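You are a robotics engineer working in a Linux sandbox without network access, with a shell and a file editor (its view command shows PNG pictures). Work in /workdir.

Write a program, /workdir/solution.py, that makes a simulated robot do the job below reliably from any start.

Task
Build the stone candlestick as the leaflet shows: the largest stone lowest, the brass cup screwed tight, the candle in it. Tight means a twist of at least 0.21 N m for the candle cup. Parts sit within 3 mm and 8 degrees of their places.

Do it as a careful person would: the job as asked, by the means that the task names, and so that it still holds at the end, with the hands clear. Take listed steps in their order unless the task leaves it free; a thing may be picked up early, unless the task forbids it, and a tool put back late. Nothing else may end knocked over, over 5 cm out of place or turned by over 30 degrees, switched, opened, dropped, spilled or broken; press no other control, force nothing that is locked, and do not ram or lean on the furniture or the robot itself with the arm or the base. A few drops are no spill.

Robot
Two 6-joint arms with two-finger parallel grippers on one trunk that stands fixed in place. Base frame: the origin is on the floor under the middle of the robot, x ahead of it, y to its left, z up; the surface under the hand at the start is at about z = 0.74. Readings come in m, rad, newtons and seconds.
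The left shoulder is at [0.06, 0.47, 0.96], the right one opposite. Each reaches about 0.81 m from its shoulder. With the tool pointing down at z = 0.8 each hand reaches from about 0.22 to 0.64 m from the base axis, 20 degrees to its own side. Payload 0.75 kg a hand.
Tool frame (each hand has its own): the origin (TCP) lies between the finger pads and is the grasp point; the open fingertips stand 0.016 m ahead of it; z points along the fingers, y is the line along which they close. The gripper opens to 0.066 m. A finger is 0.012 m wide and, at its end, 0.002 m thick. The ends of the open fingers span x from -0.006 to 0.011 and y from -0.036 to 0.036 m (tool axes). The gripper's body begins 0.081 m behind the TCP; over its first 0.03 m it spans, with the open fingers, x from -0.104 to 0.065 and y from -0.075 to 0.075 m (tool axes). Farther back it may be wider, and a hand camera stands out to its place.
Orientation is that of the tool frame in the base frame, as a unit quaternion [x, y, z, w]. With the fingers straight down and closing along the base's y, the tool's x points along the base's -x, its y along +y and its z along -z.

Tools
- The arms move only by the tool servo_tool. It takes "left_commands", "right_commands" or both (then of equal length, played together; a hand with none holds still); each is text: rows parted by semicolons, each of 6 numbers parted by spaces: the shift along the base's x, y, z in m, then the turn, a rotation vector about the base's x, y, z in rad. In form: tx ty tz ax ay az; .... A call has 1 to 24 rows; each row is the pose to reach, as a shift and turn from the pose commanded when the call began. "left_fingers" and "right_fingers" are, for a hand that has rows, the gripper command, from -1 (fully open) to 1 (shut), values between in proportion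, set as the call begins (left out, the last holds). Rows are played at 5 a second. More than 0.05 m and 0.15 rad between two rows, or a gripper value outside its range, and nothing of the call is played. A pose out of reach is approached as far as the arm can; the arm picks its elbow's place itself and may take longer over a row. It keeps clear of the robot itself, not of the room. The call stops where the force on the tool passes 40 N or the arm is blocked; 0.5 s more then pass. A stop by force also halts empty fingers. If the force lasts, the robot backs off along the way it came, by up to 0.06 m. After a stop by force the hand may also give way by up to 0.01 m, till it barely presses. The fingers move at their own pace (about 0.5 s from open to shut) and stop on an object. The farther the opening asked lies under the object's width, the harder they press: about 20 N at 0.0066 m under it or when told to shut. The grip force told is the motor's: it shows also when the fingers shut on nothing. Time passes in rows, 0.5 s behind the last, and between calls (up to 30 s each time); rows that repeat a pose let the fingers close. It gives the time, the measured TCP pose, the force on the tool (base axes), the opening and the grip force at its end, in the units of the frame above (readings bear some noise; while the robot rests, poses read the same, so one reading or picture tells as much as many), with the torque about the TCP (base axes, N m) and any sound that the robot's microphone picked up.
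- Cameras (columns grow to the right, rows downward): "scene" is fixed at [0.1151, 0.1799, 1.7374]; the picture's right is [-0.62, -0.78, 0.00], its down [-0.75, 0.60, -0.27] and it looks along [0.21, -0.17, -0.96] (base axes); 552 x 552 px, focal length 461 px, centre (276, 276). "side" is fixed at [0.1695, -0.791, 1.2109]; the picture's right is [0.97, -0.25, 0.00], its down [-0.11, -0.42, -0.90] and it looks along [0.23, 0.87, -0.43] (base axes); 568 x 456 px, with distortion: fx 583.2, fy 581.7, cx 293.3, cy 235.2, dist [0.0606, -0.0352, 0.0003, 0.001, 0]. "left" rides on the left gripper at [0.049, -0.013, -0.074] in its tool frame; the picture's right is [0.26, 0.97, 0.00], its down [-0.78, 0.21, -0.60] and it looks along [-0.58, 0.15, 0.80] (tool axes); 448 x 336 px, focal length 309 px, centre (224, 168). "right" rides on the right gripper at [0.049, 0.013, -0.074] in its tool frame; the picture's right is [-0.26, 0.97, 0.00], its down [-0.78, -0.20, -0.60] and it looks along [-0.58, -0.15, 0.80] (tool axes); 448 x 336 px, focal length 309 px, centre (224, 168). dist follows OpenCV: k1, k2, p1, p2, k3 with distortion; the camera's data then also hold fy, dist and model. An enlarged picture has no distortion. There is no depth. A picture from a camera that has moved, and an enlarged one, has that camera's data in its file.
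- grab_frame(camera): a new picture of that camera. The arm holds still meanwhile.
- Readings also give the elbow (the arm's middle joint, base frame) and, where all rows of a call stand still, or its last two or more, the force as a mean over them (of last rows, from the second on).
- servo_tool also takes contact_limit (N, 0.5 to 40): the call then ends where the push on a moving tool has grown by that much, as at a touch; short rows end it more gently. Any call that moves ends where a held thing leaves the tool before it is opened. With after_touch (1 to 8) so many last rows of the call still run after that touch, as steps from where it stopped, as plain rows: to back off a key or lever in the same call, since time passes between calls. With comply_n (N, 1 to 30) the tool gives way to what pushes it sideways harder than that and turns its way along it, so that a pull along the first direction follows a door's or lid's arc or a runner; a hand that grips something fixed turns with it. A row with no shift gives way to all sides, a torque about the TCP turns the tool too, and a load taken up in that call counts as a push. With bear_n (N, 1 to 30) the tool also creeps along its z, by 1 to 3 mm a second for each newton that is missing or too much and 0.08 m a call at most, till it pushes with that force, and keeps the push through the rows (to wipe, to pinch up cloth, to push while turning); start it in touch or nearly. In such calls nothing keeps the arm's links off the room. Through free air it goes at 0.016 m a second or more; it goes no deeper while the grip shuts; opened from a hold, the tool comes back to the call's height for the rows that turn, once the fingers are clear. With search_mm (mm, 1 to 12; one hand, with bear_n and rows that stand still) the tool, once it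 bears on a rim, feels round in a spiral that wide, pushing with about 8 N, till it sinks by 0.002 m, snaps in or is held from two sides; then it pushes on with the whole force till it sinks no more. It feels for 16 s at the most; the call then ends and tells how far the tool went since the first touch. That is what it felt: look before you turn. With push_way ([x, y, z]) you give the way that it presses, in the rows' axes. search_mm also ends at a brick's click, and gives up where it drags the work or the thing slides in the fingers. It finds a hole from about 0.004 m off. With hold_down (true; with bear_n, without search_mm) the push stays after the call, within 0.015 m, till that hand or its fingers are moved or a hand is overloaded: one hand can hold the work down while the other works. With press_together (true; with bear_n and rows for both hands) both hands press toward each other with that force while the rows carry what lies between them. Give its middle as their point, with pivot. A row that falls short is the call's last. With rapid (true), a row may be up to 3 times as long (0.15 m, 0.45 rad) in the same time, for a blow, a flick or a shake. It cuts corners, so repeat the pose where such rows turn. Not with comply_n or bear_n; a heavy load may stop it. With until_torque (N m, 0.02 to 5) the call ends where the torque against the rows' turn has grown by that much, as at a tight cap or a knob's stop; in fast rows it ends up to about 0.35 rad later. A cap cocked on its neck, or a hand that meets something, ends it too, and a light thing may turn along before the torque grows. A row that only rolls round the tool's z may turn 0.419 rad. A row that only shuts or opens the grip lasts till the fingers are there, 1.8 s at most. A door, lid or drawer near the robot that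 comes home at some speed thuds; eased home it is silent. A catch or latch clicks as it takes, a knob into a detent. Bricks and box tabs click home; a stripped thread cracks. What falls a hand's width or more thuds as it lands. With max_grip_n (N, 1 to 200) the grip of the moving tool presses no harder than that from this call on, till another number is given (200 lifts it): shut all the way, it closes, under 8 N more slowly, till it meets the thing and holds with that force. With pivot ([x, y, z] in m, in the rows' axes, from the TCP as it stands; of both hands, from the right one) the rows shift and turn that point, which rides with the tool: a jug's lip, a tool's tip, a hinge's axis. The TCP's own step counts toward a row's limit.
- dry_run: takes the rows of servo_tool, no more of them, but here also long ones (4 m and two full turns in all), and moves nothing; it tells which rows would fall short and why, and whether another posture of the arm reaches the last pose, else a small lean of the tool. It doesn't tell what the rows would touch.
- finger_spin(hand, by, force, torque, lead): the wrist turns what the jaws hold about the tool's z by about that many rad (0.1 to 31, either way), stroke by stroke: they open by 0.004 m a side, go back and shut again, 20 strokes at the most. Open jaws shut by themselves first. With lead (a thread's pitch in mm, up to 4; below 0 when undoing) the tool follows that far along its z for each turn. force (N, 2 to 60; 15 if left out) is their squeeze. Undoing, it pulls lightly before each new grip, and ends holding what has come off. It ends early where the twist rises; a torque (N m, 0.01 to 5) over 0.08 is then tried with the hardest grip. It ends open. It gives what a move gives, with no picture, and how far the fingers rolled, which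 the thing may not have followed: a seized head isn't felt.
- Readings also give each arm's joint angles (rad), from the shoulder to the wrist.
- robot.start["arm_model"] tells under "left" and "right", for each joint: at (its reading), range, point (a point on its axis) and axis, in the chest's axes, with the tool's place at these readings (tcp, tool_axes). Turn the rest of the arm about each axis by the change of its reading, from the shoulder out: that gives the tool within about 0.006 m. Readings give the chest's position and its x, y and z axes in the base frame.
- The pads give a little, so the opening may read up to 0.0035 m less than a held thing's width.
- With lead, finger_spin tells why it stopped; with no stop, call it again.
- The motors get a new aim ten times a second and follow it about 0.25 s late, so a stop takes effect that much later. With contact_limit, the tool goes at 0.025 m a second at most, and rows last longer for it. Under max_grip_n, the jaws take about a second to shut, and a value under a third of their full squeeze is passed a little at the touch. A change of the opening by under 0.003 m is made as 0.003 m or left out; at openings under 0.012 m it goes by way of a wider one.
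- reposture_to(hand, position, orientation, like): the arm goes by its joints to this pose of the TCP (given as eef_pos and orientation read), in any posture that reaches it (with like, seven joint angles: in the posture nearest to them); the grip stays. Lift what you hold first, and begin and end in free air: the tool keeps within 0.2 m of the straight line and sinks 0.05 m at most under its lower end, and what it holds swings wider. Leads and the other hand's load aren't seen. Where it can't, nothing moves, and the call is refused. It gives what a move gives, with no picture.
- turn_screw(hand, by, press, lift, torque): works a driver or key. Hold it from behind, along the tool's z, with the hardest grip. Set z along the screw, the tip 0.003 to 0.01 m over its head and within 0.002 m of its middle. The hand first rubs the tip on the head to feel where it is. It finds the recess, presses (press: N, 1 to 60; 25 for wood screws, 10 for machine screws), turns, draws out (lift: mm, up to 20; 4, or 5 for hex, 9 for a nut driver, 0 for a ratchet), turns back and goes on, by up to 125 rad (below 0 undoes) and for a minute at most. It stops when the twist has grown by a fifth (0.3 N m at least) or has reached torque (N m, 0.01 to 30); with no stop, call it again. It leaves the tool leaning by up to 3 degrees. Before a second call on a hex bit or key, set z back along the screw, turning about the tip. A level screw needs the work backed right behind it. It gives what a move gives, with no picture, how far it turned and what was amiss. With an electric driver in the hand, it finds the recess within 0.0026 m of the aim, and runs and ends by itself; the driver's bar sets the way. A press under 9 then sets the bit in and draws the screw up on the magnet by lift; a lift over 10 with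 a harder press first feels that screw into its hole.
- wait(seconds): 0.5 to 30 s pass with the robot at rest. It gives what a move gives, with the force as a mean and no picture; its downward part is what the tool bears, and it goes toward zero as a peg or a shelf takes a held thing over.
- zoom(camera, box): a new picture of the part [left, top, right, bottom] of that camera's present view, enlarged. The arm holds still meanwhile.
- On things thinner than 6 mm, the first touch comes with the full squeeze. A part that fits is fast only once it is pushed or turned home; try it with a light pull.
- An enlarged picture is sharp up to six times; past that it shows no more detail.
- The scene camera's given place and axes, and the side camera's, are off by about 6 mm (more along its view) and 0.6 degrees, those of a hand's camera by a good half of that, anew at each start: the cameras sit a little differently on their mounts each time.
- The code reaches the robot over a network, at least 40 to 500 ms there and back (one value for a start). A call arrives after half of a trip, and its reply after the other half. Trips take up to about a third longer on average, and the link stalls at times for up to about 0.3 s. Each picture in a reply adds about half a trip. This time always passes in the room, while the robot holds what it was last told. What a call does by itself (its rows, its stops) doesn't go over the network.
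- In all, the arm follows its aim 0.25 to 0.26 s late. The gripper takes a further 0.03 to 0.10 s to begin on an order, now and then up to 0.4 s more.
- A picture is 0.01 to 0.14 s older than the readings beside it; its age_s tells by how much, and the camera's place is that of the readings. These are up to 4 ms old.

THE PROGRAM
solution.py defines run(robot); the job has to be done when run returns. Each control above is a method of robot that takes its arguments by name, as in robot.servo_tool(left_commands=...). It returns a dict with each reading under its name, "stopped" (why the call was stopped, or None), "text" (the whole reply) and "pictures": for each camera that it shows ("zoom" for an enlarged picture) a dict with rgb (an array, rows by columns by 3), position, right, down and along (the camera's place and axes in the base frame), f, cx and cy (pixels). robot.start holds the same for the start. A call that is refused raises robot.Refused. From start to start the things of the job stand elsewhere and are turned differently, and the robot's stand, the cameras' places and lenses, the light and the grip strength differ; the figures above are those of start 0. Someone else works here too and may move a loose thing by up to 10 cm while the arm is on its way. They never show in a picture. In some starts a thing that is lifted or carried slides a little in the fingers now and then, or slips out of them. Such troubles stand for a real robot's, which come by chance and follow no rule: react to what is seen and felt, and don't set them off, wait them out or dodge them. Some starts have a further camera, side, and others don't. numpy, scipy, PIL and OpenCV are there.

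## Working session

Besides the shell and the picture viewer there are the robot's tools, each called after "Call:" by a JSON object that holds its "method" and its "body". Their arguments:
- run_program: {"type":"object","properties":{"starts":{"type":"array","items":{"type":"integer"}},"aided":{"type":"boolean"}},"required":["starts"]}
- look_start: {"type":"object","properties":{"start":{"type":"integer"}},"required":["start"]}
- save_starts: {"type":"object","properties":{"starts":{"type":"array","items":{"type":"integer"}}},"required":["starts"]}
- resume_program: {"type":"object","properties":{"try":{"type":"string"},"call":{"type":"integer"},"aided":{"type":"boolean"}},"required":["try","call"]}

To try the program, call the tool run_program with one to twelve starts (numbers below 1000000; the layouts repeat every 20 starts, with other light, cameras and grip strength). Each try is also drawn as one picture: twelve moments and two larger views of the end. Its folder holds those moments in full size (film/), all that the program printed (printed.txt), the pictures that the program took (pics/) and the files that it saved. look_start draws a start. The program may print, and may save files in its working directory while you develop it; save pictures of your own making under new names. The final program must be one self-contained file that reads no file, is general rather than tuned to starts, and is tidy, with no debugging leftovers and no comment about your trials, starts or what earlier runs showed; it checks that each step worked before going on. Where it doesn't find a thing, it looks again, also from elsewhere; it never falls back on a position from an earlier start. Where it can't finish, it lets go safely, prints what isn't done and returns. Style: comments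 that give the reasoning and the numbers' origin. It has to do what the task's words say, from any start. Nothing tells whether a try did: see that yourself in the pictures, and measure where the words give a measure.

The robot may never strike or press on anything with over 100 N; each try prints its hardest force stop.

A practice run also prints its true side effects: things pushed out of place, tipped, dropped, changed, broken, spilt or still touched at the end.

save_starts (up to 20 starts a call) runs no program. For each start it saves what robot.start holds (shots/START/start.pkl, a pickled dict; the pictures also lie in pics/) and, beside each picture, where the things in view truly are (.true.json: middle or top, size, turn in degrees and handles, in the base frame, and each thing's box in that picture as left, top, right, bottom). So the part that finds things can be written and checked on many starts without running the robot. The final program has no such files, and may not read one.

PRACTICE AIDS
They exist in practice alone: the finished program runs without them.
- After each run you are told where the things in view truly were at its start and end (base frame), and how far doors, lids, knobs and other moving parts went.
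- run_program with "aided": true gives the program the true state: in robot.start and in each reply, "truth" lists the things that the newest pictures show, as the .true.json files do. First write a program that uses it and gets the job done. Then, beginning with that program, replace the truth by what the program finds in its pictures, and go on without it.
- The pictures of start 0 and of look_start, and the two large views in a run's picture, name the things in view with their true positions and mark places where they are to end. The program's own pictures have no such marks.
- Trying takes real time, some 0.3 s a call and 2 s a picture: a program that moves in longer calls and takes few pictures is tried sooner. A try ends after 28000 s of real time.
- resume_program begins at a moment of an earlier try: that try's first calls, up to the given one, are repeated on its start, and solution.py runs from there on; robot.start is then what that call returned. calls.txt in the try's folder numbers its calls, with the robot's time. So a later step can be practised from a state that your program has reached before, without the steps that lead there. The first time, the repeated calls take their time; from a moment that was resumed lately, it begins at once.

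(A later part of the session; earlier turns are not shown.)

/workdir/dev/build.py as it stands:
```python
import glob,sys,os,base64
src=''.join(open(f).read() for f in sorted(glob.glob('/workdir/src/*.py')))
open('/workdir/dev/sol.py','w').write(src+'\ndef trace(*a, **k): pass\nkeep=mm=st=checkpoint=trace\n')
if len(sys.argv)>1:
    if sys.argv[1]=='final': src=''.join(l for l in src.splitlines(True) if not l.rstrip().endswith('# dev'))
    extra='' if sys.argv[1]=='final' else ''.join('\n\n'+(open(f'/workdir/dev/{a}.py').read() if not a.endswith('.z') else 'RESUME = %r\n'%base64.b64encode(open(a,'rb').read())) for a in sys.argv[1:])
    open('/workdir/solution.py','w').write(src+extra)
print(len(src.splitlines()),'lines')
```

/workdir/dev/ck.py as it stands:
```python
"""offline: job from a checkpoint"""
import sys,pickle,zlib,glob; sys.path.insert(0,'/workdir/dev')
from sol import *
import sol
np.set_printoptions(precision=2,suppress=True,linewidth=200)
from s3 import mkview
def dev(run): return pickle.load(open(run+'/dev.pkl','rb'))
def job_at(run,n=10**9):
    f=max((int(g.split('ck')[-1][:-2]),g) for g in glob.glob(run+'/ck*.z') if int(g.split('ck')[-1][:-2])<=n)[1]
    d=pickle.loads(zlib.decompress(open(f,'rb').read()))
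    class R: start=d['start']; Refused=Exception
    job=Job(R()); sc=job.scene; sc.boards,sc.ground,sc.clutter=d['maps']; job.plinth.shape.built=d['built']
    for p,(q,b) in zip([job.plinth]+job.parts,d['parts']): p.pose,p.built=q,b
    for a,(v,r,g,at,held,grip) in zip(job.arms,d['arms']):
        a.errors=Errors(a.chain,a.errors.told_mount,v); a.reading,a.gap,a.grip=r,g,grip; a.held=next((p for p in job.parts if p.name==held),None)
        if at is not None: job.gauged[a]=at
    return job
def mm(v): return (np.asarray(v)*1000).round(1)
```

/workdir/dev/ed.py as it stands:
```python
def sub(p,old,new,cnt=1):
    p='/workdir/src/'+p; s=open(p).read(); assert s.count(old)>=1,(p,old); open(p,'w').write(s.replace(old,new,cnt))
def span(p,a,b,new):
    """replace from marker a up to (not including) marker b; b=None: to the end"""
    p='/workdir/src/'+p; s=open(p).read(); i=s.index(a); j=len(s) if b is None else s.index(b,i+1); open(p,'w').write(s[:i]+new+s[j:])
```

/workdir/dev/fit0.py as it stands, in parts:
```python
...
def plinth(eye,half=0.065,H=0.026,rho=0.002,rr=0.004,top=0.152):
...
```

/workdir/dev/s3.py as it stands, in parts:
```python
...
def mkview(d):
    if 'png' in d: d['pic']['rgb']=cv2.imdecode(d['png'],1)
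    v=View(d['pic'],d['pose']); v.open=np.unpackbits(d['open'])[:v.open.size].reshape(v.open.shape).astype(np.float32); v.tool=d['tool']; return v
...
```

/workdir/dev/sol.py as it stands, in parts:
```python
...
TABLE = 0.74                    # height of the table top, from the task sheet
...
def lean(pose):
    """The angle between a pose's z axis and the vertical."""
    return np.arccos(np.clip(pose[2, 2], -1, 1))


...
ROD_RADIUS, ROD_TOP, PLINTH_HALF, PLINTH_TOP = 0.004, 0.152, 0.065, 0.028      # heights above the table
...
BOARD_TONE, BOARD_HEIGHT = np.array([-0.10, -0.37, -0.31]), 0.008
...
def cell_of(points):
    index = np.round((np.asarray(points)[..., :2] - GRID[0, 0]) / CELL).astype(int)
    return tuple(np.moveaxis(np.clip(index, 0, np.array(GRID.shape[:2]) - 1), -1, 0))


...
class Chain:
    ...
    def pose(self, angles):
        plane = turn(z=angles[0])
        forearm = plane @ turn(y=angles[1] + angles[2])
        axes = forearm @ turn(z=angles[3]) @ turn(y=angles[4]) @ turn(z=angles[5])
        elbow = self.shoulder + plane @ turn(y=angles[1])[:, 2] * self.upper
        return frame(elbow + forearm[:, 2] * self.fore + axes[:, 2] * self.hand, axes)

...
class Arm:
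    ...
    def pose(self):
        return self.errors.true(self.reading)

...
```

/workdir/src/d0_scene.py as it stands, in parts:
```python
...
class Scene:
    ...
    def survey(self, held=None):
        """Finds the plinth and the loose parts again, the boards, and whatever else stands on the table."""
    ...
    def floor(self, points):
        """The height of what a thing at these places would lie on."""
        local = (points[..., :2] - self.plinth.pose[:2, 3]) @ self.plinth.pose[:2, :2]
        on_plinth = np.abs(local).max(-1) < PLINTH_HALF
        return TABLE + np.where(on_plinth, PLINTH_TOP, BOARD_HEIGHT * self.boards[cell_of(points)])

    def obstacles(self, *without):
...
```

Call:
{"method": "run_program", "body": {"starts": [8,9,10,6], "aided": true}}

```text
start 8: the program ran to its end; ended at 0 s after 0 calls; force stops 0; side effects: none; picture: runs/020_start8/film.png
truly, at the start (base frame, m): slate plinth middle [0.464, -0.079, 0.816], turned 35.0 degrees; drilled stone middle [0.316, 0.087, 0.758], turned -168.0 degrees; drilled stone middle [0.398, 0.351, 0.759], turned 179.0 degrees; drilled stone middle [0.509, 0.13, 0.758], turned 144.0 degrees; drilled stone middle [0.305, 0.353, 0.757], turned -78.0 degrees; drilled stone middle [0.407, 0.194, 0.757], turned 6.0 degrees; wooden collar middle [0.365, -0.277, 0.761], turned 91.0 degrees; drip dish middle [0.45, -0.281, 0.76], turned 91.0 degrees; candle middle [0.457, -0.366, 0.798], turned 91.0 degrees; candle cup middle [0.355, -0.355, 0.765], turned -131.0 degrees; fittings board middle [0.411, -0.321, 0.752], turned -89.0 degrees; stone board middle [0.392, 0.23, 0.744], turned -86.0 degrees
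truly, at the end (base frame, m): slate plinth middle [0.464, -0.079, 0.816], turned 35.0 degrees; drilled stone middle [0.316, 0.087, 0.758], turned -168.0 degrees; drilled stone middle [0.398, 0.351, 0.759], turned 179.0 degrees; drilled stone middle [0.509, 0.13, 0.758], turned 144.0 degrees; drilled stone middle [0.305, 0.353, 0.757], turned -78.0 degrees; drilled stone middle [0.407, 0.194, 0.757], turned 6.0 degrees; wooden collar middle [0.365, -0.277, 0.761], turned 91.0 degrees; drip dish middle [0.45, -0.281, 0.76], turned 91.0 degrees; candle middle [0.457, -0.366, 0.798], turned 91.0 degrees; candle cup middle [0.355, -0.355, 0.765], turned -131.0 degrees; fittings board middle [0.411, -0.321, 0.752], turned -89.0 degrees; stone board middle [0.392, 0.23, 0.744], turned -86.0 degrees
TypeError: 'NoneType' object is not subscriptable

start 9: the program ran to its end; ended at 0 s after 0 calls; force stops 0; side effects: none; picture: runs/020_start9/film.png
truly, at the start (base frame, m): slate plinth middle [0.498, 0.006, 0.816], turned 33.0 degrees; drilled stone middle [0.321, 0.068, 0.752], turned 133.0 degrees; drilled stone middle [0.468, 0.409, 0.759], turned -16.0 degrees; drilled stone middle [0.297, -0.049, 0.75], turned -116.0 degrees; drilled stone middle [0.432, 0.176, 0.752], turned -70.0 degrees; drilled stone middle [0.419, 0.332, 0.757], turned -120.0 degrees; wooden collar middle [0.373, -0.165, 0.761], turned 92.0 degrees; drip dish middle [0.459, -0.167, 0.76], turned 92.0 degrees; candle middle [0.467, -0.251, 0.798], turned 92.0 degrees; candle cup middle [0.377, -0.255, 0.765], turned 92.0 degrees; fittings board middle [0.42, -0.208, 0.752], turned -88.0 degrees; stone board middle [0.404, 0.333, 0.744], turned -99.0 degrees
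truly, at the end (base frame, m): slate plinth middle [0.498, 0.006, 0.816], turned 33.0 degrees; drilled stone middle [0.321, 0.068, 0.752], turned 133.0 degrees; drilled stone middle [0.468, 0.409, 0.759], turned -16.0 degrees; drilled stone middle [0.297, -0.049, 0.75], turned -116.0 degrees; drilled stone middle [0.432, 0.176, 0.752], turned -70.0 degrees; drilled stone middle [0.419, 0.332, 0.757], turned -120.0 degrees; wooden collar middle [0.373, -0.165, 0.761], turned 92.0 degrees; drip dish middle [0.459, -0.167, 0.76], turned 92.0 degrees; candle middle [0.467, -0.251, 0.798], turned 92.0 degrees; candle cup middle [0.377, -0.255, 0.765], turned 92.0 degrees; fittings board middle [0.42, -0.208, 0.752], turned -88.0 degrees; stone board middle [0.404, 0.333, 0.744], turned -99.0 degrees
TypeError: 'NoneType' object is not subscriptable

start 10: the program ran to its end; ended at 0 s after 0 calls; force stops 0; side effects: none; picture: runs/020_start10/film.png
truly, at the start (base frame, m): slate plinth middle [0.447, -0.103, 0.816], turned -128.0 degrees; drilled stone middle [0.428, 0.07, 0.757], turned 122.0 degrees; drilled stone middle [0.413, 0.329, 0.759], turned 98.0 degrees; drilled stone middle [0.293, -0.123, 0.75], turned 168.0 degrees; drilled stone middle [0.294, -0.048, 0.749], turned -24.0 degrees; drilled stone middle [0.33, 0.179, 0.757], turned 77.0 degrees; wooden collar middle [0.325, -0.278, 0.761], turned 86.0 degrees; drip dish middle [0.409, -0.289, 0.76], turned 86.0 degrees; candle middle [0.409, -0.374, 0.798], turned 86.0 degrees; candle cup middle [0.319, -0.368, 0.765], turned 86.0 degrees; fittings board middle [0.367, -0.326, 0.752], turned -94.0 degrees; stone board middle [0.335, 0.224, 0.744], turned -103.0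 degrees; leaflet middle [0.716, -0.066, 0.873], turned -107.0 degrees
truly, at the end (base frame, m): slate plinth middle [0.447, -0.103, 0.816], turned -128.0 degrees; drilled stone middle [0.428, 0.07, 0.757], turned 122.0 degrees; drilled stone middle [0.413, 0.329, 0.759], turned 98.0 degrees; drilled stone middle [0.293, -0.123, 0.75], turned 168.0 degrees; drilled stone middle [0.294, -0.048, 0.749], turned -24.0 degrees; drilled stone middle [0.33, 0.179, 0.757], turned 77.0 degrees; wooden collar middle [0.325, -0.278, 0.761], turned 86.0 degrees; drip dish middle [0.409, -0.289, 0.76], turned 86.0 degrees; candle middle [0.409, -0.374, 0.798], turned 86.0 degrees; candle cup middle [0.319, -0.368, 0.765], turned 86.0 degrees; fittings board middle [0.367, -0.326, 0.752], turned -94.0 degrees; stone board middle [0.335, 0.224, 0.744], turned -103.0 degrees; leaflet middle [0.716, -0.066, 0.873], turned -107.0 degrees
TypeError: 'NoneType' object is not subscriptable

start 6: the program ran to its end; ended at 0 s after 0 calls; force stops 0; side effects: none; picture: runs/020_start6/film.png
truly, at the start (base frame, m): slate plinth middle [0.526, -0.085, 0.816], turned -151.0 degrees; drilled stone middle [0.536, 0.078, 0.752], turned -144.0 degrees; drilled stone middle [0.424, 0.312, 0.759], turned -1.0 degrees; drilled stone middle [0.362, -0.07, 0.75], turned 42.0 degrees; drilled stone middle [0.278, 0.212, 0.757], turned 103.0 degrees; drilled stone middle [0.432, 0.226, 0.757], turned 20.0 degrees; wooden collar middle [0.374, -0.286, 0.761], turned 88.0 degrees; drip dish middle [0.459, -0.294, 0.76], turned 88.0 degrees; candle middle [0.461, -0.379, 0.798], turned 88.0 degrees; candle cup middle [0.359, -0.352, 0.765], turned -121.0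 degrees; stone board middle [0.382, 0.221, 0.744], turned -84.0 degrees; fittings board middle [0.417, -0.332, 0.752], turned -92.0 degrees
truly, at the end (base frame, m): slate plinth middle [0.526, -0.085, 0.816], turned -151.0 degrees; drilled stone middle [0.536, 0.078, 0.752], turned -144.0 degrees; drilled stone middle [0.424, 0.312, 0.759], turned -1.0 degrees; drilled stone middle [0.362, -0.07, 0.75], turned 42.0 degrees; drilled stone middle [0.278, 0.212, 0.757], turned 103.0 degrees; drilled stone middle [0.432, 0.226, 0.757], turned 20.0 degrees; wooden collar middle [0.374, -0.286, 0.761], turned 88.0 degrees; drip dish middle [0.459, -0.294, 0.76], turned 88.0 degrees; candle middle [0.461, -0.379, 0.798], turned 88.0 degrees; candle cup middle [0.359, -0.352, 0.765], turned -121.0 degrees; stone board middle [0.382, 0.221, 0.744], turned -84.0 degrees; fittings board middle [0.417, -0.332, 0.752], turned -92.0 degrees
TypeError: 'NoneType' object is not subscriptable
```

```bash
cd /workdir && python3 - <<'EOF'
import sys; sys.path.insert(0,'dev')
from ed import *
sub('d0_scene.py','''        local = (points[..., :2] - self.plinth.pose[:2, 3]) @ self.plinth.pose[:2, :2]
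        on_plinth = np.abs(local).max(-1) < PLINTH_HALF
        return TABLE + np.where(on_plinth, PLINTH_TOP, BOARD_HEIGHT * self.boards[cell_of(points)])
''','''        heights = BOARD_HEIGHT * self.boards[cell_of(points)]
        if self.plinth.pose is not None:
            local = (points[..., :2] - self.plinth.pose[:2, 3]) @ self.plinth.pose[:2, :2]
            heights = np.where(np.abs(local).max(-1) < PLINTH_HALF, PLINTH_TOP, heights)
        return TABLE + heights
''')
EOF
python3 dev/build.py hook x8; cat > dev/sv3.py <<'EOF'
"""full survey on kept tiles; rake planning"""
from ck import *
import time
for r,handled in (('runs/019_start3','grey'),('runs/019_start1','drip'),('runs/019_start4','cup'),('runs/019_start6','cup'),('runs/019_start7','tan'),('runs/019_start0','red')):
    D=[d for d in dev(r) if d['tag']=='tile']
    for i in sorted({0,len(D)-3}):
        n=D[i]['n']; j=job_at(r,max(n,9)); j.scene.tiles=lambda:[mkview(d) for d in D[i:i+3]]; t=time.time()
        P=next(p for p in j.parts if p.name.startswith(handled)); P.handled=i>0; j.scene.survey()
        print(r[-7:],n,[p.name for p in j.parts if p.pose is None],P.name,None if P.pose is None else (mm(P.pose[:3,3]),np.degrees(lean(P.pose)).round()),round(time.time()-t,1))
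EOF
python3 dev/sv3.py; pip list 2>/dev/null | grep -i -E "flake|lint|ruff"; for s in 3 1 4 6 7 0; do grep -E "TROUBLE|truth" runs/019_start$s/trace.txt | tail -2 | cut -c1-120; done
```

```text
1853 lines
_start3 9 [] grey stone (array([487.1, 122.7, 759.8]), np.float64(0.0)) 1.2
_start3 233 [] grey stone (array([431.7, -12.3, 779.8]), np.float64(0.0)) 1.2
_start1 8 [] drip dish (array([ 500. , -143. ,  760.5]), np.float64(0.0)) 1.4
_start1 547 [] drip dish (array([ 501.1, -147.7,  752.5]), np.float64(0.0)) 0.6
_start4 8 [] cup (array([ 372.3, -361.3,  765. ]), np.float64(0.0)) 1.2
_start4 487 [] cup (array([ 369.1, -312.6,  761.8]), np.float64(89.0)) 0.8
_start6 8 [] cup (array([ 359.1, -350.1,  765. ]), np.float64(0.0)) 1.2
_start6 630 [] cup (array([ 598.4, -587.9,  756.4]), np.float64(99.0)) 2.0
_start7 8 [] tan stone (array([384.8, 345.6, 757.3]), np.float64(0.0)) 1.1
_start7 500 [] tan stone (array([379.4, 344.6, 757.3]), np.float64(0.0)) 0.8
_start0 9 [] red stone (array([518.7, 100.2, 750.3]), np.float64(0.0)) 1.3
_start0 277 [] red stone (array([518.6, 100.2, 750.3]), np.float64(0.0)) 1.1
223       truth [1. 2. 921.] tilt 1
225 TROUBLE the grey stone slipped out of the fingers
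544 TROUBLE the plinth is not to be seen
547 TROUBLE the plinth is not to be seen
475       truth [-4. -267. 763.] tilt 90
475 TROUBLE the cup is not in its place
627 TROUBLE the plinth is not to be seen
630 TROUBLE the plinth is not to be seen
497 TROUBLE the plinth is not to be seen
500 TROUBLE the plinth is not to be seen
274 TROUBLE the plinth is not to be seen
277 TROUBLE the plinth is not to be seen
```

Call:
{"method": "run_program", "body": {"starts": [8,9], "aided": true}}

```text
start 8: the program ran to its end; ended at 906 s after 501 calls; force stops 0; side effects: none; picture: runs/021_start8/film.png
truly, at the start (base frame, m): slate plinth middle [0.464, -0.079, 0.816], turned 35.0 degrees; drilled stone middle [0.316, 0.087, 0.758], turned -168.0 degrees; drilled stone middle [0.398, 0.351, 0.759], turned 179.0 degrees; drilled stone middle [0.509, 0.13, 0.758], turned 144.0 degrees; drilled stone middle [0.305, 0.353, 0.757], turned -78.0 degrees; drilled stone middle [0.407, 0.194, 0.757], turned 6.0 degrees; wooden collar middle [0.365, -0.277, 0.761], turned 91.0 degrees; drip dish middle [0.45, -0.281, 0.76], turned 91.0 degrees; candle middle [0.457, -0.366, 0.798], turned 91.0 degrees; candle cup middle [0.355, -0.355, 0.765], turned -131.0 degrees; fittings board middle [0.411, -0.321, 0.752], turned -89.0 degrees; stone board middle [0.392, 0.23, 0.744], turned -86.0 degrees
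truly, at the end (base frame, m): slate plinth middle [0.39, -0.035, 0.816], turned 37.0 degrees; drilled stone middle [0.316, 0.087, 0.758], turned -168.0 degrees; drilled stone middle [0.398, 0.351, 0.759], turned 179.0 degrees; drilled stone middle [0.509, 0.13, 0.758], turned 144.0 degrees; drilled stone middle [0.305, 0.353, 0.757], turned -78.0 degrees; drilled stone middle [0.407, 0.194, 0.757], turned 6.0 degrees; wooden collar middle [0.36, -0.277, 0.761], turned 89.0 degrees; drip dish middle [0.445, -0.283, 0.76], turned 89.0 degrees; candle middle [0.39, -0.034, 0.948], turned 121.0 degrees; candle cup middle [0.39, -0.035, 0.901], turned 48.0 degrees; leaflet middle [0.718, -0.043, 0.873], turned -90.0 degrees; stone board middle [0.392, 0.23, 0.744], turned -86.0 degrees; fittings board middle [0.404, -0.322, 0.752], turned -91.0 degrees
119 the cup is not where it was
<run_path>.Trouble: the candle could not be put in its place

start 9: the program ran to its end; ended at 1176 s after 529 calls; force stops 0; side effects: none; picture: runs/021_start9/film.png
truly, at the start (base frame, m): slate plinth middle [0.498, 0.006, 0.816], turned 33.0 degrees; drilled stone middle [0.321, 0.068, 0.752], turned 133.0 degrees; drilled stone middle [0.468, 0.409, 0.759], turned -16.0 degrees; drilled stone middle [0.297, -0.049, 0.75], turned -116.0 degrees; drilled stone middle [0.432, 0.176, 0.752], turned -70.0 degrees; drilled stone middle [0.419, 0.332, 0.757], turned -120.0 degrees; wooden collar middle [0.373, -0.165, 0.761], turned 92.0 degrees; drip dish middle [0.459, -0.167, 0.76], turned 92.0 degrees; candle middle [0.467, -0.251, 0.798], turned 92.0 degrees; candle cup middle [0.377, -0.255, 0.765], turned 92.0 degrees; fittings board middle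 [0.42, -0.208, 0.752], turned -88.0 degrees; stone board middle [0.404, 0.333, 0.744], turned -99.0 degrees
truly, at the end (base frame, m): slate plinth middle [0.368, -0.02, 0.816], turned -21.0 degrees; drilled stone middle [0.55, 0.271, 0.752], turned -157.0 degrees; drilled stone middle [0.468, 0.409, 0.759], turned -16.0 degrees; drilled stone middle [0.539, -0.337, 0.75], turned -118.0 degrees; drilled stone middle [0.432, 0.176, 0.752], turned -70.0 degrees; drilled stone middle [0.419, 0.332, 0.757], turned -120.0 degrees; wooden collar middle [0.369, -0.167, 0.761], turned 91.0 degrees; drip dish middle [0.454, -0.171, 0.76], turned 91.0 degrees; candle middle [0.368, -0.02, 0.95], turned 109.0 degrees; candle cup middle [0.368, -0.02, 0.903], turned -107.0 degrees; fittings board middle [0.414, -0.212, 0.752], turned -89.0 degrees
249 the plinth is not where it was
281 the right hand met something on its way
<run_path>.Trouble: the candle could not be put in its place
```

```bash
cd /workdir; sed -n '/== cup/,$p' runs/021_start8/trace.txt | cut -c1-200 | head -120
```

```text
104 == cup
113   examine cup [0.93 0.09] [-0.1 -2.3 0.2] mm [0.2 0. -0.1] deg at [350.2 -362.1 765.2] lean 0.0
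119   examine cup [0.15 0.14] [0.5 9. 13. ] mm [0. -0. -0.3] deg at [351.5 -351.1 776.4] lean 0.0
119 TROUBLE the cup is not where it was
127 survey [388.2 -38.7] missing []
136   examine cup [0.92 0.85] [1. -1. -1.4] mm [0.1 -0. 0.1] deg at [410.1 -366.2 763.6] lean 0.0
136  take cup right cost 0.25 slant 0.0
142   near 0.87 [-0.3 -0.3 0.2] mm [-0.7 0. -0. ] deg pad [1.5 -0.8 34.1]
144    land [0.2 1.7 -0.5] [-0.4 0. 0. ]
147   near 0.86 [-0.1 0. 0.1] mm [0.1 0.1 -0. ] deg pad [-1.1 -0.1 -0.7]
147   waist in tool [-1.1 -0.1 3.3]
151   in hand 0.92 [-0.4 -0.2 -0.3] mm [-0.4 -0.2 0. ] deg gap 27.7
157   in hand 0.9 [0.1 -0. -0.2] mm [0.3 -0.1 0. ] deg gap 27.7
158    land [-0.2 2.1 2.4]
159   watch 0.91 [-0.4 -1.3 -0.8] mm [-0.5 0.1 0.1] deg
160   tip 0.8 -0.1
160       truth [-3. 2. 927.] tilt 0
163   watch 0.96 [0.8 -0.5 0.4] mm [-0.1 -0.1 0. ] deg
164   tip 0.79 -0.1
164       truth [-3. 1. 928.] tilt 1
165   in hand 0.89 [0.1 0. -0.1] mm [-0.1 0.1 -0. ] deg gap 27.7
165   sight [0.76 0.77] error [-2.5 -0.3 0.5] [-2.6 -0.1 -0.5] mm [0.4 0.4 -0. ] deg foot [-4.3 0.5 19.5] lean 0.8
173    land FAILED [1. 1.5 7.1] [0.9 1.2 9.2] [-0.2 0.7 4.2] [0.9 -1.2 -1.2] [-0.6 -0.5 -2.8] [0.1 -1.7 -2.1] [0. -0.9 -4. ] [-0.6 0.2 -0.9]
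174   in hand 0.89 [-0. 0. 0.1] mm [-0.2 0.1 -0. ] deg gap 27.7
181    land [2.3 1.7 2.4] [-1.5 -1.2 -4. ] [1.5 0.4 0. ] [1.3 1. 1.6] [-0.7 -0.5 -4.8] [2. 0.4 1.3] [-0.1 0.1 -2. ]
182   in hand 0.89 [0. -0.1 0. ] mm [0.2 0.2 -0. ] deg gap 27.7
184    land [2.5 1.8 4.8] [-0.2 -0.2 -0.4]
185   in hand 0.88 [-0.1 0. 0.1] mm [-0.1 -0. 0. ] deg gap 27.7
185   over [-2.2 -1.4 4.3]
187   in hand 0.89 [-0. 0.1 0.1] mm [0.1 -0.3 0. ] deg gap 27.7
187   started [-2. -1.5 -2.6] hand 915.9
187   aim was [3.3 1.1 3.3] mm [2.2 -1.5 0.2] deg
188   aim now [-1.7 -1. 0.1] mm [-0.2 0.1 0.1] deg
189    roll -0.03 at [0. -2.3 175. ] lean 0.4 T 0.06 gap 27.7
190    roll 2.39 at [-0.1 2. 174.9] lean 1.0 T 0.07 gap 27.7
191   watch 0.95 [-0.3 -1. 0.1] mm [-0.1 -0.1 0.5] deg
191   on rod cup 0.61 0.19 [-0.2 -0.3 4.6] mm [0.1 0. -0. ] deg
191       truth [0. 0. 905.] tilt 0
193    roll 0.01 at [0.2 -2.4 168.1] lean 0.6 T 0.01 gap 41.8
194    roll -2.38 at [1. -3. 167.7] lean 0.6 T 0.0 gap 41.8
196    roll -0.01 at [0.4 -0.1 165.9] lean 0.7 T 0.08 gap 26.2
197    roll 2.39 at [0.1 -0.7 165.2] lean 0.5 T 0.09 gap 26.2
198   watch 0.95 [-0.3 -1.1 0.1] mm [-0.1 -0.1 0.2] deg
198   on rod cup 0.16 0.01 [-0.1 -0.2 3.6] mm [-0. 0. 0.] deg
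198       truth [0. 0. 904.] tilt 0
200    roll 0.02 at [0.8 -2.3 164.4] lean 0.7 T -0.01 gap 41.4
201    roll -2.38 at [0.8 -2.8 164.2] lean 0.8 T -0.03 gap 41.4
203    roll -0.01 at [-0.7 -1.4 162.5] lean 1.0 T 0.05 gap 25.6
204    roll 2.39 at [-0.5 -0.8 161.6] lean 0.9 T 0.07 gap 25.6
205   watch 0.95 [-0.7 -1.9 0.1] mm [-0.1 -0.1 -0.3] deg
205   on rod cup 0.1 0.0 [-0. -0.2 2.6] mm [-0. 0. 0.] deg
205       truth [0. 0. 903.] tilt 0
207    roll 0.01 at [0.1 -2.3 160.8] lean 0.9 T 0.0 gap 41.6
208    roll -2.38 at [0.4 -2.6 160.5] lean 0.9 T -0.02 gap 41.6
210    roll -0.0 at [-1.2 -2. 159.2] lean 1.1 T 0.07 gap 25.0
211    roll 2.39 at [-1. -1.9 158.3] lean 1.2 T 0.07 gap 25.0
212   watch 0.95 [-0.9 -2.7 0.1] mm [-0.1 -0.1 -0.5] deg
212   on rod cup 0.03 0.0 [0. -0. 1.6] mm [-0. -0. 0.] deg
212       truth [0. 0. 902.] tilt 0
214    roll 0.01 at [0.5 -1.9 160.2] lean 1.0 T 0.0 gap 40.9
215    roll -2.39 at [0.4 -2.1 159.7] lean 1.0 T 0.01 gap 40.9
217    roll -0.01 at [-1.3 -2.5 159.1] lean 1.3 T 0.07 gap 25.2
218    roll 2.39 at [-1. -0.9 158.3] lean 1.0 T 0.06 gap 25.0
219   watch 0.94 [-0.9 -2.6 0.1] mm [-0.1 -0.1 0. ] deg
219   on rod cup 0.03 0.0 [0. -0. 0.8] mm [-0. -0. 0.] deg
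219       truth [0. 0. 901.] tilt 0
221    roll 0.02 at [0.2 -2.7 158.1] lean 1.0 T 0.01 gap 40.9
222    roll -2.38 at [-0. -2.9 158. ] lean 1.0 T 0.03 gap 40.9
224   [stopped: stopped in row 11 (right hand): the torque grew by the amount asked; the commanded pose is now the measured one]
224    roll -1.12 at [-0.3 -2.8 157.6] lean 1.2 T -0.31 gap 25.0
225   watch 0.96 [-1. -2.5 0.1] mm [-0.1 -0.1 -0.4] deg
225   on rod cup 0.25 0.03 [-0. -0.1 0.2] mm [-0. -0. -0.] deg
225       truth [0. 0. 901.] tilt 0
227    roll -2.41 at [-1.8 -2.9 162.8] lean 2.3 T 0.02 gap 40.9
229   [stopped: stopped in row 3 (right hand): the torque grew by the amount asked; the commanded pose is now the measured one]
229    roll -2.32 at [-0.9 -1.9 162.6] lean 2.5 T -0.35 gap 26.0
230   watch 0.95 [-1.1 -2.5 0.2] mm [-0.1 -0.2 -2. ] deg
230   on rod cup 0.74 0.39 [-0.1 -0.4 0.1] mm [0. 0.1 -0. ] deg
230       truth [0. 0. 901.] tilt 0
233   watch 0.95 [-0.9 -2.6 -0. ] mm [-0.1 -0.1 -0.1] deg
233   on rod cup 0.66 0.65 [-0.1 -0.2 0.5] mm [0.4 0.6 -1.2] deg
233       truth [0. 0. 901.] tilt 0
233 == candle
240   examine candle [0.85 0.88] [1. -0.6 0.3] mm [0.1 0.1 -0. ] deg at [453. -371.2 798.3] lean 0.0
240  take candle right cost 0.15 slant 9.0
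245   near 0.89 [0.4 -0.4 -0.2] mm [0. -0.3 -0. ] deg pad [9.7 -0.7 73.6]
247    land [1.1 2. 2.2] [-0.9 -0.2 0.2]
249   near 0.81 [-0.3 0.4 0.4] mm [0.2 -0.2 0. ] deg pad [-1.1 0.1 -0.3]
249   waist in tool [1.9 0.1 3.7]
253   in hand 0.87 [1.4 -0.3 5.5] mm [-0. -1.3 -0. ] deg gap 19.3
257   in hand 0.86 [-0.3 -0. -1.1] mm [-0.1 0.8 0. ] deg gap 19.3
259    land [-2.2 1. -19. ] [0.8 -0.2 -0.1]
260   watch 0.99 [-0.6 -2.7 -0.3] mm [-0.1 -0.1 0. ] deg
261   tip 0.68 -0.2
261       truth [2. 3. 987.] tilt 1
264   watch 0.98 [-2.5 -2.5 -0.2] mm [-0.2 0.1 0. ] deg
265   tip 0.73 -0.1
265       truth [2. 3. 988.] tilt 1
266   in hand 0.89 [-0.1 0. 0.4] mm [0. 0.1 -0. ] deg gap 19.3
266   sight [0.95 0.94] error [-0.9 3.3 3.6] [-2.9 2.7 -3.3] mm [-0. 0.4 0. ] deg foot [1.4 5.6 20.1] lean 1.0
267    land [0. -0.1 -0.7]
268   in hand 0.85 [-0.1 -0. -0.4] mm [-0. 0.3 0. ] deg gap 19.3
276    land [0.8 -0.8 1. ] [-0.2 1. 3.3] [-0.2 0.8 5.2] [0.7 -1.1 3.3] [-0.3 0.2 4.1] [0.7 -0.1 5.7] [-0.5 0.5 -2.6] [-0.1 -0.4 -2. ]
277   in hand 0.83 [0.4 0. -0.2] mm [-0. -0.5 0. ] deg gap 19.3
277   over [-0.7 -0.1 2.9]
279   in hand 0.83 [-2.1 -0. -3.1] mm [0. 4.8 0. ] deg gap 19.3
279   started [-1.5 -1.1 3.7] hand 970.9
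279   missed
280   watch 0.99 [0.1 -0.1 -0.4] mm [-0.2 0.1 0. ] deg
280       truth [0. -3. 968.] tilt 1
283    land [-0.8 -0.5 -17.6] [0.3 1. 0.6]
284   watch 0.99 [0.1 -0.2 -0.2] mm [-0.2 0.1 0. ] deg
285   tip 0.75 0.1
285       truth [-2. 1. 985.] tilt 3
288   watch 0.99 [1.4 -0.3 -0.1] mm [-0.1 -0.1 -0.1] deg
289   tip 0.69 0.2
289       truth [-2. 0. 985.] tilt 3
290   in hand 0.87 [1.7 -0. 4. ] mm [0.3 -3.5 -0. ] deg gap 19.3
290   sight [0.9 0.96] error [-1.6 -0.2 3.2] [-0.1 1. -3.3] mm [-0.1 0.6 0. ] deg foot [-0.2 2.4 16.3] lean 3.0
293    land [1.6 -0. 12.9] [-0.7 0.8 2.6] [-0.3 0.2 -2.5]
```

```bash
cd /workdir && sed -n '/== cup/,$p' runs/021_start9/trace.txt | cut -c1-700 | head -70
```

```text
199 == cup
208   examine cup [0.92 0.91] [-0.6 -3.4 -0.8] mm [0.1 0.1 0.5] deg at [363.5 -257.8 764.2] lean 0.0
208  take cup right cost 0.22 slant 0.0
214   near 0.86 [-0.3 -0.1 -0.2] mm [0.5 0.5 0. ] deg pad [-0.4 0.3 32.1]
218    land [-0.2 1.8 1. ] [0. -1.6 0.1] [0.5 0.8 0. ] [-0.5 0.1 -0.6]
221   near 0.85 [-0.2 -0.2 0.6] mm [-1. -0.7 0. ] deg pad [0. 0.2 -0.5]
221   waist in tool [0. 0.2 3.5]
225   in hand 0.92 [-0.3 0.5 -0.2] mm [-0.3 -0.4 -0. ] deg gap 28.2
229   in hand 0.91 [0. 0. -0.] mm [-0.1 -0. -0. ] deg gap 28.2
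231    land FAILED [-4. -1.9 -11.2] [-0.1 0.6 -3.9]
232   watch 0.88 [-0.1 -1.3 -0.8] mm [-0.6 -0.1 0.2] deg
233   tip 0.91 -0.1
233       truth [0. 2. 920.] tilt 1
236   watch 0.93 [0.7 -0.1 0. ] mm [0. 0.1 -0.1] deg
237   tip 0.64 -0.1
237       truth [0. 2. 920.] tilt 1
238   in hand 0.91 [-0.1 -0. 0.1] mm [0. -0.2 -0. ] deg gap 28.2
238   sight [0.85 0.76] error [-0.1 1. 0.3] [-0.7 0.5 -0.3] mm [-0.3 -0.3 -0. ] deg foot [0.4 1.4 11.5] lean 0.4
243    land [-0.3 -0.4 -6.2] [-1. -0.4 -3.1] [-0. 1. 2.] [-0.9 0.1 0.4] [-0.1 0.2 0.8]
244   in hand 0.92 [-0. -0. 0.1] mm [-0. -0. -0.] deg gap 28.2
244   over [0.7 0.4 4.7]
246   in hand 0.91 [-0. 0. 0.1] mm [0.1 0.1 0. ] deg gap 28.2
246   started [0.2 0.2 -2.9] hand 916.2
247   [stopped: the grip shut on nothing]
247   spin time_s: 456.6 | left_eef_pos: [0.1003, 0.1, 0.9985] | left_orientation: [0.305, 0.918, -0.081, 0.241] | left_contact_force: [0.8, 0.1, 0.4] | left_mean force: [0.57, -1.28, 0.79] | left_ft_torque: [0.03, 0.08, 0.0] | left_finger_gap: 0.0659 | left_gripper_force: 0.0 | left_joint angles: [1.693, -0.105, 0.0, 1.988, -0.513, 1.045, 1.262] | left_elbow: [0.0568, 0.442, 1.2651] | right_eef_pos: [0.3655, -0.0156, 0.878] | right_orientation: [0.869, 0.494, -0.006, -0.025] | right_contact_force: [2.6, 3.2, 1.0] | right_mean force: [2.1, 3.14, 0.78] | right_ft_torque: [-0.05, 0.03, 0.04] | right_finger_gap: 0.015 | right_gripper_forc at [-0.8 -1.3 134.9] [0.962, 0.766, 0.0, 0.997, 0.051, 1
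248   watch 0.36 [-1.9 0.1 4.9] mm [-0.1 0.2 -0. ] deg
249 TROUBLE the plinth is not where it was
260 survey [353.8 -19.4] missing []
264   watch 0.92 [-0.6 0.7 -1.2] mm [0.1 0. -0.1] deg
264   on rod cup 0.73 0.73 [0. 0.1 4.6] mm [-0.7 -0.1 0.1] deg
264       truth [0. 0. 905.] tilt 0
270   near 0.86 [0.2 -1. -0.6] mm [0.4 -0.3 0.1] deg pad [2. -0.8 27.9]
272    land [-0.9 -0.9 -12.8] [-0.3 0.2 -1.7]
278   near 0.87 [0. 0.2 0.4] mm [0.5 0.5 0. ] deg pad [-0.6 -0.1 -2.7]
278   waist in tool [-0.6 -0.1 1.3]
280   [stopped: the force on the tool changed by as much as was asked; the commanded pose is now the measured one]
281 TROUBLE the right hand met something on its way
291 survey [354.6 -22.5] missing []
295   watch 0.95 [-0.3 0.7 -1.3] mm [0.1 -0. -0.2] deg
295   on rod cup 0.74 0.74 [0.1 0. 4.1] mm [-0.7 -0.1 0.1] deg
295       truth [0. 0. 905.] tilt 0
303   near 0.85 [0.3 -0.6 1.2] mm [0.5 0.4 -0.1] deg pad [0.8 -1.7 30.6]
306    land [-0.6 0.6 4.2] [-0.8 -0.3 5. ] [-0. -0.3 1.8]
309   near 0.86 [-0.2 -0.4 -1.1] mm [0.5 -0.2 -0. ] deg pad [0.2 0.9 1.3]
309   waist in tool [0.2 0.9 5.2]
311   [stopped: the arm has no room for the strokes]
311   spin time_s: 650.0 | left_eef_pos: [0.4019, 0.2685, 0.9844] | left_orientation: [0.792, 0.578, -0.156, 0.121] | left_contact_force: [-0.5, 0.6, 0.3] | left_ft_torque: [-0.03, -0.01, 0.01] | left_finger_gap: 0.0659 | left_gripper_force: 0.0 | left_joint angles: [0.337, 0.124, 0.0, 1.723, 0.414, 1.295, -1.658] | left_elbow: [0.1511, 0.4381, 1.25] | right_eef_pos: [0.367, -0.0202, 0.9153] | right_orientation: [0.725, 0.688, 0.0, -0.015] | right_contact_force: [6.7, 8.9, 3.3] | right_ft_torque: [-0.19, 0.17, 0.07] | right_finger_gap: 0.0282 | right_gripper_force: 17.5 | right_joint angles: [0.962, 0.73, 0.0, 0.937, 0.03, 1.466, 2.5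 at [-0. -1.5 172.3] [0.962, 0.73, 0.0, 0.937, 0.03, 1.466,
312   watch 0.89 [0.1 -0.2 0.3] mm [-0.3 -0.1 0.1] deg
312   on rod cup 0.72 0.72 [-0. -0.1 2.7] mm [0.6 -0.1 -0.1] deg
312       truth [0. 0. 904.] tilt 0
313   [stopped: the arm has no room for the strokes]
313   spin time_s: 678.3 | left_eef_pos: [0.402, 0.2683, 0.9841] | left_orientation: [0.792, 0.578, -0.156, 0.121] | left_contact_force: [-0.5, 1.3, 0.3] | left_ft_torque: [-0.02, 0.03, -0.01] | left_finger_gap: 0.0659 | left_gripper_force: 0.0 | left_joint angles: [0.337, 0.126, 0.0, 1.723, 0.412, 1.295, -1.658] | left_elbow: [0.1511, 0.4381, 1.25] | right_eef_pos: [0.367, -0.0198, 0.9141] | right_orientation: [0.855, 0.518, -0.002, -0.016] | right_contact_force: [6.9, 8.6, 4.0] | right_ft_torque: [-0.22, 0.18, 0.07] | right_finger_gap: 0.0278 | right_gripper_force: 17.7 | right_joint angles: [0.96, 0.73, 0.0, 0.942, 0.031, 1.459, 3 at [-0.1 -1.1 171.1] [0.96, 0.73, 0.0, 0.942, 0.031, 1.459
314   watch 0.89 [0.1 -0.4 0.3] mm [-0.3 -0.1 -0. ] deg
314   on rod cup 0.73 0.68 [0. -0.1 2.6] mm [0.6 -0.2 0. ] deg
314       truth [0. 0. 904.] tilt 0
315   [stopped: the arm has no room for the strokes]
315   spin time_s: 725.3 | left_eef_pos: [0.4021, 0.268, 0.9838] | left_orientation: [0.792, 0.577, -0.156, 0.12] | left_contact_force: [0.0, -0.1, 0.0] | left_ft_torque: [-0.05, -0.02, -0.03] | left_finger_gap: 0.0659 | left_gripper_force: 0.0 | left_joint angles: [0.339, 0.126, 0.0, 1.723, 0.412, 1.293, -1.658] | left_elbow: [0.1511, 0.4381, 1.25] | right_eef_pos: [0.3672, -0.0201, 0.9224] | right_orientation: [0.758, 0.652, 0.001, -0.018] | right_contact_force: [6.3, 8.5, 3.7] | right_ft_torque: [0.05, -0.1, 0.03] | right_finger_gap: 0.0282 | right_gripper_force: 17.8 | right_joint angles: [0.958, 0.724, 0.0, 0.923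, 0.037, 1.482,  at [0.1 -1.4 179.3] [0.958, 0.724, 0.0, 0.923, 0.037, 1.48
316   watch 0.89 [0.2 -0.2 0.3] mm [-0.3 -0.1 -0. ] deg
316   on rod cup 0.71 0.71 [-0.1 -0.2 1.9] mm [0.6 -0.1 0.1] deg
316       truth [0. 0. 903.] tilt 0
317   [stopped: the arm has no room for the strokes]
317   spin time_s: 762.5 | left_eef_pos: [0.4021, 0.268, 0.9837] | left_orientation: [0.792, 0.577, -0.156, 0.12] | left_contact_force: [0.0, 0.8, 0.5] | left_ft_torque: [-0.02, 0.0, 0.0] | left_finger_gap: 0.0659 | left_gripper_force: 0.1 | left_joint angles: [0.339, 0.126, 0.0, 1.723, 0.41, 1.293, -1.658] | left_elbow: [0.1511, 0.4381, 1.25] | right_eef_pos: [0.3672, -0.0213, 0.9217] | right_orientation: [0.776, 0.63, -0.002, -0.019] | right_contact_force: [1.8, 3.0, 0.3] | right_ft_torque: [-0.09, 0.04, 0.07] | right_finger_gap: 0.0275 | right_gripper_force: 18.1 | right_joint angles: [0.958, 0.723, 0.0, 0.929, 0.037, 1.482, 2.733 at [0.1 -2.6 178.6] [0.958, 0.723, 0.0, 0.929, 0.037, 1.48
318   watch 0.89 [0.1 -0.1 0.3] mm [-0.3 -0.2 0. ] deg
318   on rod cup 0.71 0.71 [-0. -0.2 1.8] mm [0.6 -0.1 -0.4] deg
318       truth [0. 0. 903.] tilt 0
319   [stopped: the arm has no room for the strokes]
319   spin time_s: 789.9 | left_eef_pos: [0.4022, 0.2681, 0.9836] | left_orientation: [0.792, 0.578, -0.156, 0.121] | left_contact_force: [-0.7, -0.2, -1.0] | left_ft_torque: [0.03, -0.02, 0.0] | left_finger_gap: 0.0659 | left_gripper_force: 0.0 | left_joint angles: [0.339, 0.126, 0.0, 1.723, 0.41, 1.293, -1.658] | left_elbow: [0.1511, 0.4381, 1.25] | right_eef_pos: [0.3672, -0.0224, 0.9207] | right_orientation: [0.722, 0.691, 0.0, -0.022] | right_contact_force: [3.5, 3.6, 1.5] | right_ft_torque: [0.25, -0.39, 0.06] | right_finger_gap: 0.0275 | right_gripper_force: 17.5 | right_joint angles: [0.953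, 0.719, 0.0, 0.939, 0.044, 1.477, 2 at [0.1 -3.7 177.6] [0.953, 0.719, 0.0, 0.939, 0.044, 1.47
320   watch 0.89 [0.2 -0.1 0.4] mm [-0.3 -0.2 -0. ] deg
320   on rod cup 0.71 0.71 [-0. -0.2 1.7] mm [0.6 -0.1 0.5] deg
320       truth [0. 0. 903.] tilt 0
```

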